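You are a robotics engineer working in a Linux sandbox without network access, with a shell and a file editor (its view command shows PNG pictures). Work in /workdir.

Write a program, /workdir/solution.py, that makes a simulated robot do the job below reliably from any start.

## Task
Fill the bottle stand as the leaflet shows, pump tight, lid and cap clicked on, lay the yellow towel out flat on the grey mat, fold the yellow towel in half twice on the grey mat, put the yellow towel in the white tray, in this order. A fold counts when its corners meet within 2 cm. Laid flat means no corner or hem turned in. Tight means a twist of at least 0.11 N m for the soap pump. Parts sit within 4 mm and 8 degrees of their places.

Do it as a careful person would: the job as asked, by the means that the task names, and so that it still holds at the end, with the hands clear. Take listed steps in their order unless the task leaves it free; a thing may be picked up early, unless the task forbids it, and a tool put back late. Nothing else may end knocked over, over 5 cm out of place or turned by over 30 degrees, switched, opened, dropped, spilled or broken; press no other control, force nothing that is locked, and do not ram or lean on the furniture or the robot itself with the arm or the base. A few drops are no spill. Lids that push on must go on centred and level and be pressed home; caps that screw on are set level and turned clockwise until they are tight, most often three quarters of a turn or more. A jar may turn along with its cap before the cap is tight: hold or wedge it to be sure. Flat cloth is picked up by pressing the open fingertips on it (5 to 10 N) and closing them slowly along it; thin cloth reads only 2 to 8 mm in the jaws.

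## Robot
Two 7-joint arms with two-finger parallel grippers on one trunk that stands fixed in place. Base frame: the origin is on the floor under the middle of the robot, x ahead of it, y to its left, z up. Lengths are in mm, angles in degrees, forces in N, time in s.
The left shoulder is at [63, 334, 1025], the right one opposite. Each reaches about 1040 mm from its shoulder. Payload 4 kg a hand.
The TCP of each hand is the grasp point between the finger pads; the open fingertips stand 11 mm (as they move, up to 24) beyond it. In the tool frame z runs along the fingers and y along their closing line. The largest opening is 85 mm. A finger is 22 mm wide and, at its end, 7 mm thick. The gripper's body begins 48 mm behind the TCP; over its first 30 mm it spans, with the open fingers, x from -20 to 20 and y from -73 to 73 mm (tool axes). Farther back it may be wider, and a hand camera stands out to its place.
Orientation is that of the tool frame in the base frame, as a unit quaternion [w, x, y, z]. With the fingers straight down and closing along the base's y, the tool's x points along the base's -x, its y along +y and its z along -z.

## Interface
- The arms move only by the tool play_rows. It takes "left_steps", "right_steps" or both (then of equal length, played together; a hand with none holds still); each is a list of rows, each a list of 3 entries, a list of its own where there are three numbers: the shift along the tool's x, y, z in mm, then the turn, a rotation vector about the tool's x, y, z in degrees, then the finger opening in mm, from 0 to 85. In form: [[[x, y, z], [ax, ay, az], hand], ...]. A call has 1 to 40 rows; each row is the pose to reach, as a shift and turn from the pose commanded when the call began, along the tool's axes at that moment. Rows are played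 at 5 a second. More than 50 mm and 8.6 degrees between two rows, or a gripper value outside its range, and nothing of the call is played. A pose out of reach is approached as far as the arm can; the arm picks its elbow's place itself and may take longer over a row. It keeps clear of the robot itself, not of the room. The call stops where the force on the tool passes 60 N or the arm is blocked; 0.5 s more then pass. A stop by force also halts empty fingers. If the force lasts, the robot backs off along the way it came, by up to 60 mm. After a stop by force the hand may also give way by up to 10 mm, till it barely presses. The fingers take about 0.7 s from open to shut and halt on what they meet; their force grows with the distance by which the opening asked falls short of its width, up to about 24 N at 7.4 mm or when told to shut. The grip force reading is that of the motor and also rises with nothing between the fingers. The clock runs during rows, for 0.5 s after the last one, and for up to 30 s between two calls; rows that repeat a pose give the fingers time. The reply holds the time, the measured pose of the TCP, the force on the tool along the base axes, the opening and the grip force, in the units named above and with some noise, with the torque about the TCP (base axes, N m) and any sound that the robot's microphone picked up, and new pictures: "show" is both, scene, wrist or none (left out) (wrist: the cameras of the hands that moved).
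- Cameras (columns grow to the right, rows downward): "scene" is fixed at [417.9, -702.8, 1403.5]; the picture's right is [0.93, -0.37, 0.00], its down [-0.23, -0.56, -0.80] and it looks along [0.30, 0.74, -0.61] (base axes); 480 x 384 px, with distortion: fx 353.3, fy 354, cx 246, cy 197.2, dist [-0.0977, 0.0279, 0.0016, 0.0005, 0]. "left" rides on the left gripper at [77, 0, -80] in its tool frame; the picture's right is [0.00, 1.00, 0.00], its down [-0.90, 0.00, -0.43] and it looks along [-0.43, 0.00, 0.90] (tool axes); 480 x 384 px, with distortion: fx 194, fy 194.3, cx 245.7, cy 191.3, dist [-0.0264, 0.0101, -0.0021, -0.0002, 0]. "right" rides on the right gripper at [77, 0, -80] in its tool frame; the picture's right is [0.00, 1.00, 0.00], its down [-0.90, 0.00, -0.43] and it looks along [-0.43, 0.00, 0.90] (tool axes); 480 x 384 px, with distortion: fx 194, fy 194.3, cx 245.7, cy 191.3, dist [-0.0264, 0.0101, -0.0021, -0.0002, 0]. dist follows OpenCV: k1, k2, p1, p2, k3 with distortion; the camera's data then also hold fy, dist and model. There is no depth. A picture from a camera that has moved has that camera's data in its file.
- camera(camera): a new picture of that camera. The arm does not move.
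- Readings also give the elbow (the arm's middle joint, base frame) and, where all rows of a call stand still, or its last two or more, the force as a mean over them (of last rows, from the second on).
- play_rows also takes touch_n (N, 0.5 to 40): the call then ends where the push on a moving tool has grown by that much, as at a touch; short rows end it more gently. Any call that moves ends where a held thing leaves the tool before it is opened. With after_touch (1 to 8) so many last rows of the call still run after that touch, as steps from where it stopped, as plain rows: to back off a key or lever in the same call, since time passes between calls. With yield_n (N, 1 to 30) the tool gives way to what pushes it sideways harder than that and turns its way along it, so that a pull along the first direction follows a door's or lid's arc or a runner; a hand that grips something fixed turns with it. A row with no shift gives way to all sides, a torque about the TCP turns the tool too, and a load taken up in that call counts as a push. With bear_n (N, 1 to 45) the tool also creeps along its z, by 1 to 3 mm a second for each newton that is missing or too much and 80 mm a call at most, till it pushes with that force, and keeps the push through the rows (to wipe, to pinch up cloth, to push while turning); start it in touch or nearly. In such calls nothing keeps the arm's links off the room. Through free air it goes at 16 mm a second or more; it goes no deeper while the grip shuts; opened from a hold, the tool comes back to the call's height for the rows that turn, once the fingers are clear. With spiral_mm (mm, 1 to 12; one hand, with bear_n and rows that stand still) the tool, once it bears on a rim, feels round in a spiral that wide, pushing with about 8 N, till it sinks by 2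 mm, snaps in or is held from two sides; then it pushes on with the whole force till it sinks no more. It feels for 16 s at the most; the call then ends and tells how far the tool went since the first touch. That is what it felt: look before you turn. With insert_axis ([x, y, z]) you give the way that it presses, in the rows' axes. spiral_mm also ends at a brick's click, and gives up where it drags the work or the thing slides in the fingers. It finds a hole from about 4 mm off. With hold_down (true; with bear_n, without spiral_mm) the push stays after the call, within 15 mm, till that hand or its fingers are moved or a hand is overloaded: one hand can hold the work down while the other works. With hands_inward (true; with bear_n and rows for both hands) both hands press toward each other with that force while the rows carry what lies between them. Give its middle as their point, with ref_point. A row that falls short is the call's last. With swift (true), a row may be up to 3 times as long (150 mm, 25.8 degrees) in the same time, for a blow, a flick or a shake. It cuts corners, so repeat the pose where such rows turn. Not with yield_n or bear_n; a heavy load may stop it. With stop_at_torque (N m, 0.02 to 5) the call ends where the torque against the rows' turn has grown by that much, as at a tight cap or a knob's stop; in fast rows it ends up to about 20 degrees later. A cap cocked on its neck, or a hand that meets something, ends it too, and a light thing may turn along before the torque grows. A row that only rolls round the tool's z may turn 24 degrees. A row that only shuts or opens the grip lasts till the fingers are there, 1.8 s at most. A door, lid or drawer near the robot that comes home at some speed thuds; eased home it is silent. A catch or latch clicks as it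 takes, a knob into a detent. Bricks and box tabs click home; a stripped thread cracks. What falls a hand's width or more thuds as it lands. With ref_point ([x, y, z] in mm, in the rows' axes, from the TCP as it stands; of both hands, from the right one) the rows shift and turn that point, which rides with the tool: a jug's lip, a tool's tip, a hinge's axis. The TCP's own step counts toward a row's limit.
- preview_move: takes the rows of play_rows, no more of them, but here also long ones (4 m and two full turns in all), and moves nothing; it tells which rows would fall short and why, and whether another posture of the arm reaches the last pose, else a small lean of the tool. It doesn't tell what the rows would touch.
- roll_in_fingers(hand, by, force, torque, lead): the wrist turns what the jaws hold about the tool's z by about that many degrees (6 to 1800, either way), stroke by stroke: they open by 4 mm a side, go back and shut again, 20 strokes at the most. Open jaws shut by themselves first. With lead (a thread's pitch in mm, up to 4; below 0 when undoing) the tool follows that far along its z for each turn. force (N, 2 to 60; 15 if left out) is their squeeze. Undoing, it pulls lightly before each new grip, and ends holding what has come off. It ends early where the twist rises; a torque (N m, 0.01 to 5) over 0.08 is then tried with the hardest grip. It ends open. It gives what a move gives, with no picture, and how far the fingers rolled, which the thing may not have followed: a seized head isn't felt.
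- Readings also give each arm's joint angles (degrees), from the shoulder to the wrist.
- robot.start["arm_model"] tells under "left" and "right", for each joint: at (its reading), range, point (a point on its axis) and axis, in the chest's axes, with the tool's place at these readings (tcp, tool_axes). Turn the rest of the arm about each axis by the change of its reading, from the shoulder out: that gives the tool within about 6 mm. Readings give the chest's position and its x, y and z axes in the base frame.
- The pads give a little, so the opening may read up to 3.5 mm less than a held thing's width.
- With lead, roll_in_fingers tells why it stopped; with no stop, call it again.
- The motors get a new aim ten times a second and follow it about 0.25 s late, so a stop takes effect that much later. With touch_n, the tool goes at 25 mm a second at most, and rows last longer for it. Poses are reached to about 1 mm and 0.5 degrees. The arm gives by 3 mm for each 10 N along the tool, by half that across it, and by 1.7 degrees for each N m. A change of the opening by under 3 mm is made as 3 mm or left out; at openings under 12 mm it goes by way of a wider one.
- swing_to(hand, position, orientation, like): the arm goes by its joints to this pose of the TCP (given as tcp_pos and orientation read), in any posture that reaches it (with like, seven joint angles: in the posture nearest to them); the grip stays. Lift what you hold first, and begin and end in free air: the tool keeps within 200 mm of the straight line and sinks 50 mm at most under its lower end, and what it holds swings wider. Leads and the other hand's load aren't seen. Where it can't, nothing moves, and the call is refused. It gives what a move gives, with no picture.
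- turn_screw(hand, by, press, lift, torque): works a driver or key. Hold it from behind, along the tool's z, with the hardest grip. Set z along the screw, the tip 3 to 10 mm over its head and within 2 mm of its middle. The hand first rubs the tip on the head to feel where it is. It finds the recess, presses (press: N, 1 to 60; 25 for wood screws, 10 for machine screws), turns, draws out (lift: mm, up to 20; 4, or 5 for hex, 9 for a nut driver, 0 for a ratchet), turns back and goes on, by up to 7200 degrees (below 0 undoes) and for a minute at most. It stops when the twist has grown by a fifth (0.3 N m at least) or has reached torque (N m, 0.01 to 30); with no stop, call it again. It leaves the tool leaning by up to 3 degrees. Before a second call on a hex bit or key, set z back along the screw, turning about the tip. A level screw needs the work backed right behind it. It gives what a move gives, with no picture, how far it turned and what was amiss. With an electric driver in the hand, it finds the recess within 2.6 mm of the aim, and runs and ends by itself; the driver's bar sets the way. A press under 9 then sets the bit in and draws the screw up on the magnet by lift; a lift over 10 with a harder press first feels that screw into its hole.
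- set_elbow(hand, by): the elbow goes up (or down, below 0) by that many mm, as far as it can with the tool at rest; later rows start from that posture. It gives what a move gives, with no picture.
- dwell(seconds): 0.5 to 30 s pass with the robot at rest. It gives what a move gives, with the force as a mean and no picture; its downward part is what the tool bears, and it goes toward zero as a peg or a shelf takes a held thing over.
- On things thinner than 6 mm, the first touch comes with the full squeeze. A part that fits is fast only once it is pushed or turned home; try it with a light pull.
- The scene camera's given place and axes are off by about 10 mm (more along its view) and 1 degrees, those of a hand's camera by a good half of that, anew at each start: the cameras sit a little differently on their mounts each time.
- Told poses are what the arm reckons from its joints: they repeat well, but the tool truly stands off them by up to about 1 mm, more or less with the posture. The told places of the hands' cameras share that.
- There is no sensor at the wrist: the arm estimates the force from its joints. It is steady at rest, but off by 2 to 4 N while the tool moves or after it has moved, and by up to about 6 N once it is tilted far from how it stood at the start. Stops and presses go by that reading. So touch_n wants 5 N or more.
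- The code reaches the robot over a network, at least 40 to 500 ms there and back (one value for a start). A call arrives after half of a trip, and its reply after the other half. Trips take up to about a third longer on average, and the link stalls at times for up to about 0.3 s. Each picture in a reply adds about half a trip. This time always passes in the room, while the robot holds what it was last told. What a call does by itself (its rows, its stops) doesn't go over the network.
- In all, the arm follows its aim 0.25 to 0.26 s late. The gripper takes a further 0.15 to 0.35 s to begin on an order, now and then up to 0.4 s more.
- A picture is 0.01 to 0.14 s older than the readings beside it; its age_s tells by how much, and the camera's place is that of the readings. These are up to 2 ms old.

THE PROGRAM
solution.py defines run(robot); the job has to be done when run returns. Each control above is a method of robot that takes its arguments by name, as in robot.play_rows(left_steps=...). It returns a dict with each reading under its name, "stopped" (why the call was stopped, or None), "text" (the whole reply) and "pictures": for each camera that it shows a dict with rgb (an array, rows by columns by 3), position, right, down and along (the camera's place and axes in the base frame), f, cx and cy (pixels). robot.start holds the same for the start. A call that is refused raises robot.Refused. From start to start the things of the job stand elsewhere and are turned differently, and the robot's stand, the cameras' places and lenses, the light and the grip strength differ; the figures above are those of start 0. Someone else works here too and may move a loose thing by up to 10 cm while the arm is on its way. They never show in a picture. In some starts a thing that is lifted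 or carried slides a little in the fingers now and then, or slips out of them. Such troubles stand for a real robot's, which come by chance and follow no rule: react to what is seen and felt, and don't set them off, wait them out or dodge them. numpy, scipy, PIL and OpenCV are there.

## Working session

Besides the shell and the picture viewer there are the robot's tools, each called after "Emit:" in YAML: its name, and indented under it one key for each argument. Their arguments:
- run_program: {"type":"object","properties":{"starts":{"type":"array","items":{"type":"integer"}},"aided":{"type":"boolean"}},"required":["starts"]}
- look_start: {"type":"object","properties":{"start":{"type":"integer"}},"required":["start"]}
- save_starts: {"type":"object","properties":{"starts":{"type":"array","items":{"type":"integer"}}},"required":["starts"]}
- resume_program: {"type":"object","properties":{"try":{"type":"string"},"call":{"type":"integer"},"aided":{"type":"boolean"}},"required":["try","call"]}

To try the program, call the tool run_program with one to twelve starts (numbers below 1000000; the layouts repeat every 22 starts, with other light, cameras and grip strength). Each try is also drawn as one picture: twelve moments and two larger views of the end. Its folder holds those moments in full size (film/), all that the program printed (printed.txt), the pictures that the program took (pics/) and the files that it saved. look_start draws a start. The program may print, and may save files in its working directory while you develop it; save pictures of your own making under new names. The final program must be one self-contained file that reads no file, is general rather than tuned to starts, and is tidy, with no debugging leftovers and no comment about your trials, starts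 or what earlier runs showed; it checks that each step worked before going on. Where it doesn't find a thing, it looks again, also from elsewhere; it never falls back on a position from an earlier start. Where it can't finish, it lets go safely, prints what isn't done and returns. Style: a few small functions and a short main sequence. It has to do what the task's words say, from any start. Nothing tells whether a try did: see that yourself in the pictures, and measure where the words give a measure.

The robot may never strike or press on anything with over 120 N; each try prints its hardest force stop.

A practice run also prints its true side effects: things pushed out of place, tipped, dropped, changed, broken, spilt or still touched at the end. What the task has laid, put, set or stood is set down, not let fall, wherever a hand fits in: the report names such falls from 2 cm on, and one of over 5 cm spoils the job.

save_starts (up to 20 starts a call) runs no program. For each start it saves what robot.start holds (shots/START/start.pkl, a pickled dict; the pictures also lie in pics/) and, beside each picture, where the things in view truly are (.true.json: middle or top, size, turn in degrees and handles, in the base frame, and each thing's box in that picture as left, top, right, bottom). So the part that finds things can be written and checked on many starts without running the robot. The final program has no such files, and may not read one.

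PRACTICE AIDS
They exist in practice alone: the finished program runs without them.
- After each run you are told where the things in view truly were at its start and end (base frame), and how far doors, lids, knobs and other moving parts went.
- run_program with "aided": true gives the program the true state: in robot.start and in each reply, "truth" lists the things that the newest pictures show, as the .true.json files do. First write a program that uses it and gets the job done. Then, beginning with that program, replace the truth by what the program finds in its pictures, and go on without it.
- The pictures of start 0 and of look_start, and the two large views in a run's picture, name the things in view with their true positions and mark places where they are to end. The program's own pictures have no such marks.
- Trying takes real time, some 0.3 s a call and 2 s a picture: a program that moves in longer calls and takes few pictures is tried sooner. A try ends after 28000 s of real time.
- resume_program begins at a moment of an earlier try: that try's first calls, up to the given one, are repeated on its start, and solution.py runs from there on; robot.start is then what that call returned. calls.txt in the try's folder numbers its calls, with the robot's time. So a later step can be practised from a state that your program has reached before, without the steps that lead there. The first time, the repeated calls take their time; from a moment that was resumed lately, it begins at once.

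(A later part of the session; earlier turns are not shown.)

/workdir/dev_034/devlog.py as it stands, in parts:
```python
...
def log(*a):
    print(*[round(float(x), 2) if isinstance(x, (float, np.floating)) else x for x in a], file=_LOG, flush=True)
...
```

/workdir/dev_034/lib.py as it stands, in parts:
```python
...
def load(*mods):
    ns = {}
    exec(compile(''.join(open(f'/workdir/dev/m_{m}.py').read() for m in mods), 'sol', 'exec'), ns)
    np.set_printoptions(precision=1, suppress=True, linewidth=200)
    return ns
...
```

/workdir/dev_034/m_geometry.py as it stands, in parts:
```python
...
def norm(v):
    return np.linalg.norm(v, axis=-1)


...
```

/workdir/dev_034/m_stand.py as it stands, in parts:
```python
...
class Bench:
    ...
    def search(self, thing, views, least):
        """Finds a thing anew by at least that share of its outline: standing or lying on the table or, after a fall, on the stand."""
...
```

```bash
cd /workdir && awk '/^SEEN 279/{f=1} f{print} /^SEEN 306/{exit}' runs/035_start10/log.txt | cut -c1-260; sed -n 279,305p runs/035_start10/calls.txt | cut -c1-150; python3 tools/ortho.py /tmp/a.png 3 340 1.5 035 10:257 10:279 10:306
```

```text
SEEN 279 0.42 0.43 [[670, 160], [622, 202], [699, -73], [696, -81]] [(0.84, 29), (0.8, 2), (0.61, 91), (-0.09, 102)]
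PLAN lay 1.01 0.38 [[538.0, 166.0], [616.0, -144.0]] [('left', 14, True, [573.0, 201.0, 775.0]), ('right', 14, True, [574.0, -39.0, 775.0])]
#280 t=587.0 rt=1935 play_rows {'swift': True} | l n=11 p=[386.6, 565.2, 1037.1] w=85.1 gf=0.0 F=[-1.4, -0.6, -0.9] Tz=-0.03 q=[-8, 7, 32, 103, -5, 61, 6]
#281 t=589.8 rt=1939 play_rows {'swift': True} | l n=11 p=[565.9, 156.6, 811.7] w=50.4 gf=0.0 F=[-0.1, -0.4, -0.8] Tz=-0.02 q=[26, 46, 12, 84, -8, 53, -27]
#282 t=592.7 rt=1944 play_rows {'swift': True} | r n=11 p=[636.2, -123.2, 815.0] w=50.4 gf=0.0 F=[0.7, 0.1, -0.9] Tz=0.01 q=[17, 54, -8, 66, 9, 61, -12]
#283 t=594.0 rt=1950 play_rows {} | l n=3 p=[566.5, 156.3, 771.6] w=50.4 gf=0.6 F=[0.6, 2.1, 4.2] Tz=-0.01 q=[26, 49, 11, 86, -9, 47, -26] | r n=3 p=[635.2, -123.0, 774.7] w=50.4 gf=0.8 F=[-0.4, -1.0, 3.8] Tz=0.17 q=[17, 57, -9, 67, 11, 57, -14]
#284 t=597.1 rt=1968 play_rows {'bear_n': 8, 'insert_axis': [-0.0, 0.04, 1.0]} | l n=10 p=[575.4, 131.2, 774.6] w=8.4 gf=33.3 F=[2.8, 0.3, 12.9] Tz=-0.02 q=[28, 50, 11, 82, -9, 49, -29]
SHUT 6.86 -1.66 8.4
#285 t=599.7 rt=1984 play_rows {'bear_n': 8, 'insert_axis': [-0.0, -0.03, 1.0]} | r n=10 p=[633.2, -109.1, 775.2] w=8.8 gf=34.5 F=[3.1, -10.6, 8.0] Tz=-0.61 q=[19, 57, -8, 66, 11, 58, -17]
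SHUT 7.47 2.56 8.8
#286 t=600.9 rt=1993 play_rows {} | l n=3 p=[571.9, 132.2, 782.5] w=7.7 gf=31.5 F=[-0.4, 1.6, -1.6] Tz=-0.06 q=[28, 49, 11, 82, -9, 50, -29] | r n=3 p=[628.9, -107.0, 781.9] w=9.2 gf=35.0 F=[0.3, -7.4, -4.7] Tz=-0.73 q=[19, 57, -8, 66, 10, 60, -17]
PINCH {'left': 7.7, 'right': 9.2}
#287 t=602.4 rt=2000 play_rows {} | l n=4 p=[572.3, 132.0, 774.0] w=49.9 gf=0.2 F=[0.9, 0.9, 0.3] Tz=0.01 q=[28, 50, 11, 83, -9, 49, -29]
#288 t=603.6 rt=2006 play_rows {} | l n=3 p=[566.3, 156.3, 810.0] w=49.9 gf=0.1 F=[-1.0, -0.6, -1.3] Tz=-0.14 q=[28, 46, 12, 83, -7, 54, -28]
#289 t=604.8 rt=2012 play_rows {} | l n=3 p=[567.3, 155.2, 773.1] w=49.9 gf=0.4 F=[0.3, -0.9, 5.6] Tz=-0.05 q=[28, 50, 12, 84, -7, 50, -28]
#290 t=608.0 rt=2032 play_rows {'bear_n': 8, 'insert_axis': [0.0, 0.08, 1.0]} | l n=10 p=[575.5, 129.8, 775.5] w=6.4 gf=20.7 F=[-0.4, 0.9, 10.2] Tz=-0.09 q=[30, 51, 12, 80, -7, 52, -31]
SHUT 7.86 -4.44 6.4
#291 t=609.2 rt=2039 play_rows {} | l n=3 p=[572.8, 131.6, 784.1] w=5.9 gf=18.7 F=[0.8, -0.2, 0.7] Tz=-0.06 q=[30, 50, 12, 80, -7, 53, -31]
PINCH {'left': 5.9}
#292 t=611.1 rt=2047 play_rows {} | r n=4 p=[629.1, -100.0, 777.9] w=50.4 gf=0.0 F=[0.5, -1.1, 0.1] Tz=-0.03 q=[19, 57, -8, 66, 11, 58, -16]
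#293 t=612.4 rt=2053 play_rows {} | r n=3 p=[634.0, -122.6, 809.5] w=50.4 gf=0.0 F=[1.0, -0.4, -0.5] Tz=-0.16 q=[18, 54, -7, 66, 11, 62, -15]
#294 t=613.7 rt=2058 play_rows {} | r n=3 p=[634.2, -122.5, 772.6] w=50.8 gf=0.0 F=[1.2, 1.1, 0.6] Tz=0.02 q=[19, 57, -7, 67, 12, 57, -15]
#295 t=616.3 rt=2072 play_rows {'bear_n': 8, 'insert_axis': [-0.0, -0.08, 1.0]} | r n=10 p=[632.2, -108.9, 770.1] w=5.9 gf=34.1 F=[1.5, -10.4, 10.0] Tz=-0.76 q=[21, 58, -6, 66, 12, 58, -18]
SHUT 2.49 5.09 5.9
#296 t=617.5 rt=2078 play_rows {} | r n=3 p=[627.6, -107.1, 776.2] w=5.9 gf=33.4 F=[1.4, -7.0, -4.4] Tz=-0.7 q=[21, 57, -6, 65, 11, 60, -18]
PINCH {'right': 5.9}
#297 t=621.5 rt=2096 play_rows {} | l n=16 p=[860.4, 204.9, 1067.3] w=5.9 gf=17.7 F=[-1.2, 0.1, -0.8] Tz=-0.05 q=[11, 50, 8, 34, -8, 62, -6] | r n=16 p=[855.2, -30.4, 1072.8] w=3.3 gf=30.6 F=[-1.1, 1.4, -1.9] Tz=0.09 q=[18, 51, -8, 37, 6, 49, -20]
HELD {'left': (5.9, [-1.2, 0.1, -0.8]), 'right': (3.3, [-1.1, 1.4, -1.9])}
#298 t=624.5 rt=2109 play_rows {'touch_n': 5} | l n=12 p=[861.5, 227.1, 1067.5] w=5.9 gf=18.5 F=[0.3, -1.5, -0.7] Tz=0.02 q=[9, 50, 7, 35, -9, 61, -4] | r n=12 p=[854.8, -52.2, 1072.8] w=3.3 gf=30.6 F=[-0.2, 0.8, -2.0] Tz=0.15 q=[15, 50, -8, 41, 5, 47, -18]
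STRETCH 45 False [[-1.0, 23.0, 1.0], [-6.0, -8.0, 8.0]] [[0.3, -1.5, -0.7], [-0.2, 0.8, -2.0]]
#299 t=629.3 rt=2131 play_rows {} | l n=18 p=[576.2, 225.1, 780.1] w=5.3 gf=34.6 F=[-1.1, 3.2, 11.3] Tz=-0.02 q=[16, 46, 8, 90, -8, 44, -6] | r n=18 p=[574.5, -47.1, 774.9] w=2.9 gf=30.5 F=[0.8, -0.5, -1.5] Tz=0.15 q=[25, 53, -7, 75, 8, 52, -34]
HELD {'left': (5.3, [-1.1, 3.2, 11.3]), 'right': (2.9, [0.8, -0.5, -1.5])}
#300 t=632.8 rt=2145 play_rows {} | l n=5 p=[576.3, 224.1, 783.4] w=44.4 gf=0.1 F=[1.5, -0.2, -0.3] Tz=-0.11 q=[16, 46, 8, 90, -8, 43, -6] | r n=5 p=[574.2, -46.9, 773.7] w=44.0 gf=0.0 F=[1.0, -0.3, -0.6] Tz=0.17 q=[25, 54, -8, 74, 8, 52, -34]
#301 t=634.2 rt=2148 play_rows {} | l n=4 p=[575.3, 224.7, 843.7] w=44.4 gf=0.0 F=[0.9, -0.1, 0.1] Tz=-0.05 q=[16, 41, 8, 87, -6, 53, -6] | r n=4 p=[574.3, -46.6, 844.4] w=44.0 gf=0.1 F=[0.2, -0.4, -0.5] Tz=0.05 q=[25, 48, -8, 71, 7, 61, -33]
#302 t=637.3 rt=2153 play_rows {'swift': True} | r n=12 p=[386.6, -564.4, 1036.1] w=84.7 gf=0.1 F=[0.3, 1.2, -0.7] Tz=0.06 q=[-23, 7, 15, 102, -2, 61, 3]
#303 t=639.4 rt=2156 play_rows {'swift': True} | l n=7 p=[628.3, 169.5, 971.3] w=84.7 gf=0.1 F=[0.3, -1.5, -0.1] Tz=-0.02 q=[-9, 35, -32, 81, 9, 52, 29]
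#304 t=None rt=2157 camera {'camera': 'left'}
#305 t=642.0 rt=2159 play_rows {'swift': True} | l n=7 p=[586.3, 67.0, 972.1] w=84.7 gf=0.1 F=[-1.2, -1.1, -0.5] Tz=-0.01 q=[49, 31, 26, 84, -3, 50, -32]
#306 t=None rt=2160 camera {'camera': 'left'}
SEEN 306 0.33 0.34 [[732, 212], [636, 237], [851, 201], [879, 201]] [(0.36, 4), (-0.09, 64), (-0.33, 86), (-1.41, 94), (-2.22, 63)]
279 583.7 s camera
280 587.0 s play_rows
281 589.8 s play_rows
282 592.7 s play_rows
283 594.0 s play_rows
284 597.1 s play_rows
285 599.7 s play_rows
286 600.9 s play_rows
287 602.4 s play_rows
288 603.6 s play_rows
289 604.8 s play_rows
290 608.0 s play_rows
291 609.2 s play_rows
292 611.1 s play_rows
293 612.4 s play_rows
294 613.7 s play_rows
295 616.3 s play_rows
296 617.5 s play_rows
297 621.5 s play_rows
298 624.5 s play_rows
299 629.3 s play_rows
300 632.8 s play_rows
301 634.2 s play_rows
302 637.3 s play_rows
303 639.4 s play_rows
304 639.5 s camera
305 642.0 s play_rows
```

View /tmp/a.png

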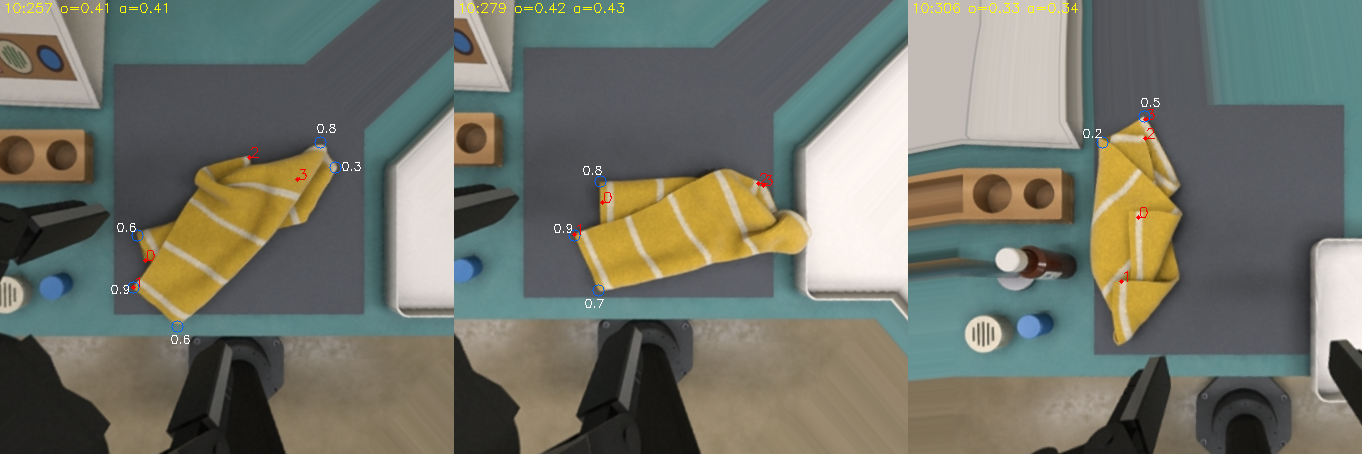

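```bash
cd /workdir && cat > /tmp/t.py <<'E'
import sys,glob,json,re,numpy as np
for f in sorted(glob.glob('runs/03[45]_start*/log.txt')):
    seen=[]
    for l in open(f):
        if l.startswith('SEEN'): seen.append(np.array(json.loads(re.search(r'\[\[.*?\]\]',l).group(0))))
        if l.startswith('FQ'):
            d=json.loads(l[3:]); m=seen[-1]-seen[-2]; k=np.argsort(np.linalg.norm(m,axis=1))[:2]
            q=np.array(d['quad'])[:,:2]; x=q[0]+q[1]-q[2]-q[3]; y=q[0]-q[1]; A=np.array([x/np.linalg.norm(x),y/np.linalg.norm(y)])
            print(f[5:17], (m[k]@A.T).round().tolist(), 'true',np.array(d['after'])[1:,:2].tolist(),'got',d['got'])
        if l.startswith('FT'):
            d=json.loads(l[3:]); print('             T', 'true',np.array(d['after'])[1:,:2].tolist(),'got',d['got'], d['spread'], d['seen'])
E
python3 /tmp/t.py 2>&1 | cut -c1-200
```

```text
034_start13/ [[2.0, 1.0], [3.0, -1.0]] true [[10, 6], [19, 1], [7, 5]] got [[6, 7], [22, 2]]
             T true [[5, 0], [12, -7], [-5, -5]] got [[-6, -7], [4, 0], [4, 0]] 18 12
034_start16/ [[0.0, -3.0], [2.0, -3.0]] true [[-2, 31], [4, 33], [-14, 24]] got [[-18, 22], [4, 34], [4, 34]]
034_start21/ [[0.0, 0.0], [-0.0, 1.0]] true [[33, 13], [17, 10], [32, -39]] got [[14, 14], [34, 12], [-5, 13]]
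034_start3/l [[0.0, 0.0], [1.0, 4.0]] true [[11, 0], [11, 0], [2, -7]] got [[1, -6], [14, 0], [14, 0]]
             T true [[7, 28], [10, 24], [-4, 21]] got [[8, 28], [10, 16]] 29 13
034_start32/ [[-4.0, 1.0], [-4.0, 1.0]] true [[4, -4], [16, 4], [8, 5]] got [[4, 7], [18, 6]]
             T true [[-4, -3], [5, 6], [-11, 10]] got [[-12, 9], [7, 6]] 16 19
034_start54/ [[-1.0, -2.0], [-2.0, -2.0]] true [[7, 0], [14, 6], [4, -2]] got [[2, -1], [16, 8], [16, 8]]
             T true [[3, 0], [3, 6], [-9, 4]] got [[-11, 5], [3, 6]] 13 14
034_start8/l [[0.0, 0.0], [1.0, 0.0]] true [[12, -1], [17, -5], [5, -11]] got [[3, -15], [17, -5], [17, -5]]
             T true [[-13, 45], [-8, 41], [-19, 38]] got [[-18, 39], [-7, 42], [-18, 44]] 47 12
035_start10/ [[-3.0, 2.0], [-4.0, 0.0]] true [[7, 2], [16, 8], [6, 6]] got [[3, 6], [18, 7]]
             T true [[-6, -3], [5, 3], [-9, 7]] got [[-11, 8], [5, 6]] 14 16
035_start16/ [[1.0, -1.0], [2.0, 2.0]] true [[4, -2], [7, 3], [-9, 8]] got [[-10, 11], [9, 3]]
             T true [[2, -9], [3, -6], [-17, 1]] got [[-17, 1], [4, -6]] 21 23
035_start18/ [[-1.0, 0.0], [-1.0, 0.0]] true [[16, 1], [9, 4], [6, 6]] got [[4, 7], [15, 3]]
             T true [[15, -10], [5, -3], [-2, 0]] got [[-3, -1], [16, -10]] 19 21
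035_start25/ [[-4.0, 3.0], [-5.0, -1.0]] true [[5, 12], [12, 4], [-11, -5]] got [[-13, -5], [14, 6], [14, 6]]
             T true [[3, 6], [3, 1], [-26, 2]] got [[-54, -48], [3, 6], [3, 6]] 29 78
035_start3/l [[-6.0, 1.0], [-5.0, 5.0]] true [[0, 8], [19, 9], [3, 11]] got [[3, 12], [22, 10]]
             T true [[-6, 2], [21, -7], [8, -2]] got [[7, -3], [23, -7], [6, 4]] 28 19
035_start32/ [[2.0, -0.0], [2.0, 3.0]] true [[-2, 14], [9, 15], [-6, 13]] got [[-9, 17], [10, 17]]
             T true [[-7, 11], [4, 5], [-11, 12]] got [[-11, 12], [8, 7]] 16 20
035_start35/ [[0.0, 0.0], [1.0, 2.0]] true [[4, 3], [6, 8], [-4, 4]] got [[-6, 8], [9, 7]]
             T true [[6, -3], [13, 0], [2, -1]] got [[1, -1], [14, -2]] 13 13
035_start5/l [[0.0, 0.0], [0.0, 2.0]] true [[8, -1], [2, 3], [-7, 2]] got [[-11, 3], [3, 4]]
             T true [[7, -7], [5, -6], [-9, -7]] got [[-13, -7], [1, 1], [1, 1]] 17 16
035_start8/l [[1.0, -1.0], [2.0, 3.0]] true [[1, 4], [8, 5], [-8, 10]] got [[-9, 12], [10, 6]]
             T true [[4, -7], [9, -4], [-9, 1]] got [[-10, 1], [10, -3]] 19 21
```

```bash
cd /workdir && L=""; for s in 3 25 5 10 32 8 35 16 18; do n=$(awk '/^PLAN tray/{f=1} f&&/^SEEN/{print $2; exit}' runs/035_start$s/log.txt); L="$L $s:$n"; grep -m1 "^PLAN tray" runs/035_start$s/log.txt; done; python3 tools/ortho.py /tmp/a.png 5 140 0.85 035 $L
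```

```text
PLAN tray 0.4 right -101 0 -21 [599.0, -300.0, 775.0]
PLAN tray 0.4 right -105 0 -14 [603.0, -308.0, 775.0]
PLAN tray 0.4 right -94 0 26 [660.0, -473.0, 775.0]
PLAN tray 0.4 right -98 0 -21 [612.0, -280.0, 775.0]
PLAN tray 0.4 right -99 0 -20 [613.0, -275.0, 775.0]
PLAN tray 0.4 right -91 0 2 [638.0, -338.0, 775.0]
PLAN tray 0.4 right -90 0 2 [634.0, -300.0, 775.0]
PLAN tray 0.4 right -97 0 -16 [595.0, -328.0, 775.0]
PLAN tray 0.4 right -132 0 -26 [120.0, -742.0, 775.0]
```

View /tmp/a.png

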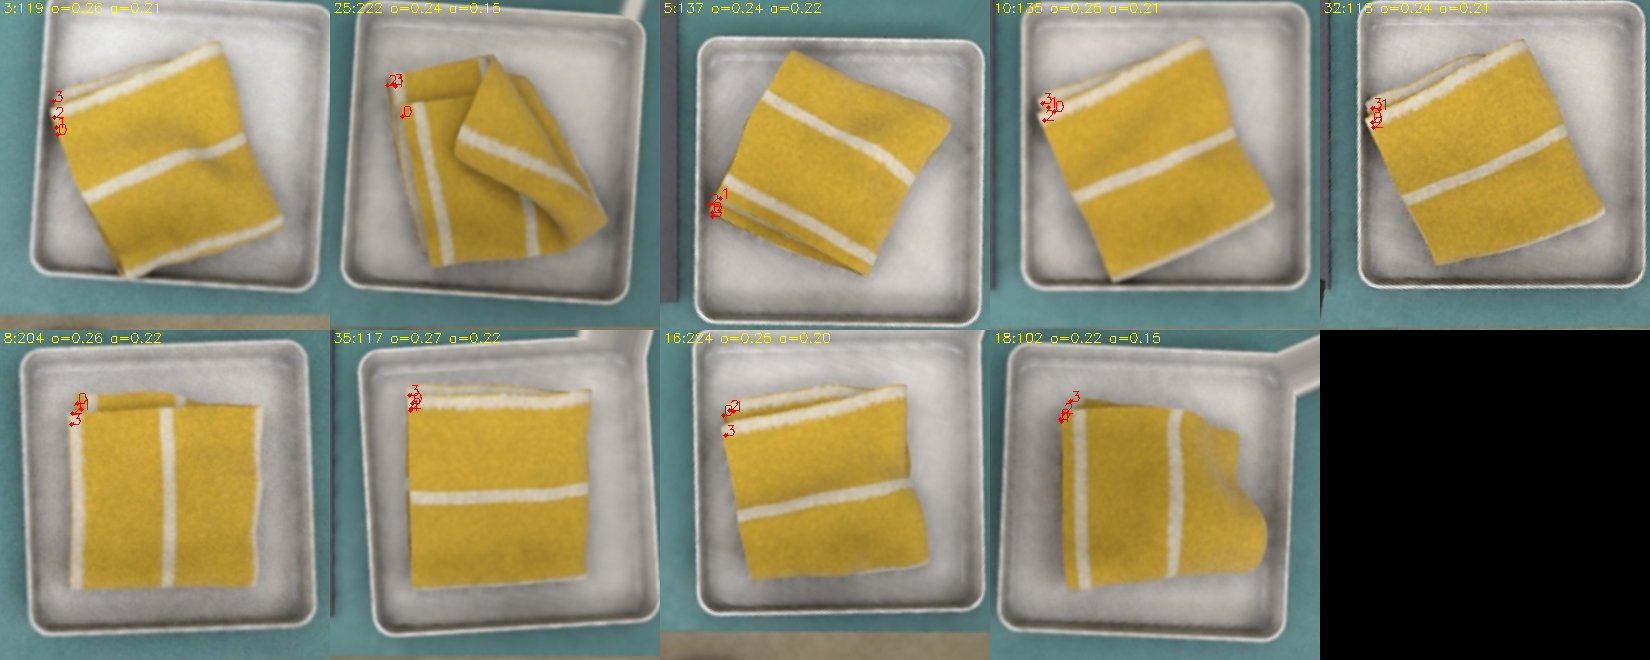

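```bash
cd /workdir && grep -m1 "^F1" runs/035_start16/log.txt | cut -c1-400; cat tools/zoom.py | head -20
```

```text
F1 {"n": 97, "t": 211.4, "v": "D", "before": [[-1, -157, 12], [2, 156, 3], [-291, -158, 4], [-291, 155, 3]], "after": [[-1, -161, 7], [9, 154, 3], [4, -149, 20], [12, 159, 19]], "aim": [-4.0, 10.0], "got": [[-2.0, -27.0], [7.0, 3.0]], "quad": [[857.3, 228.5, 751.6], [857.2, -87.8, 751.6], [713.6, -86.8, 751.6], [711.2, 233.4, 751.6]], "pics": [94, 97]}
import sys,pickle,cv2,numpy as np
# zoom.py out cols half size RUN start:pic ...   crops round the towel's true centre
out,cols,half,size,run=sys.argv[1],int(sys.argv[2]),float(sys.argv[3]),int(sys.argv[4]),sys.argv[5]
import glob
tiles=[]
for a in sys.argv[6:]:
    s,n=a.split(':'); f=glob.glob(f'runs/{run}_start{s}/v/{int(n):03d}_*.pkl')[0]
    d=pickle.load(open(f,'rb')); p=d['pic']; t=[t for t in d['truth'] if 'towel' in t['name']]
    c=np.array(t[0]['centre'] if t else (715,90,750.)); A=np.array([p[k] for k in ('right','down','along')])
    l=A@(c-np.array(p['position'])); px=np.array([p['cx'],p['cy']])+p['f']*l[:2]/l[2]; h=half/l[2]*p['f']
    M=np.array([[size/2/h,0,size/2-px[0]*size/2/h],[0,size/2/h,size*0.375-px[1]*size/2/h]])
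    im=cv2.warpAffine(np.ascontiguousarray(p['rgb'][...,::-1]),M,(size,size*3//4),flags=cv2.INTER_CUBIC)
    cv2.putText(im,a,(4,14),0,0.5,(0,0,255),1); tiles.append(im)
while len(tiles)%cols: tiles.append(np.zeros_like(tiles[0]))
cv2.imwrite(out,np.vstack([np.hstack(tiles[i:i+cols]) for i in range(0,len(tiles),cols)]))
```

```bash
cd /workdir && python3 -c "
import cv2,pickle,numpy as np
ims=[pickle.load(open(f,'rb'))['pic']['rgb'][...,::-1] for f in ('runs/035_start16/v/094_left.pkl','runs/035_start16/v/097_right.pkl')]
cv2.imwrite('/tmp/a.png',np.hstack([cv2.resize(i[60:300,100:400],None,fx=2.6,fy=2.6,interpolation=cv2.INTER_CUBIC) for i in ims]))"
```

```text
(no output)
```

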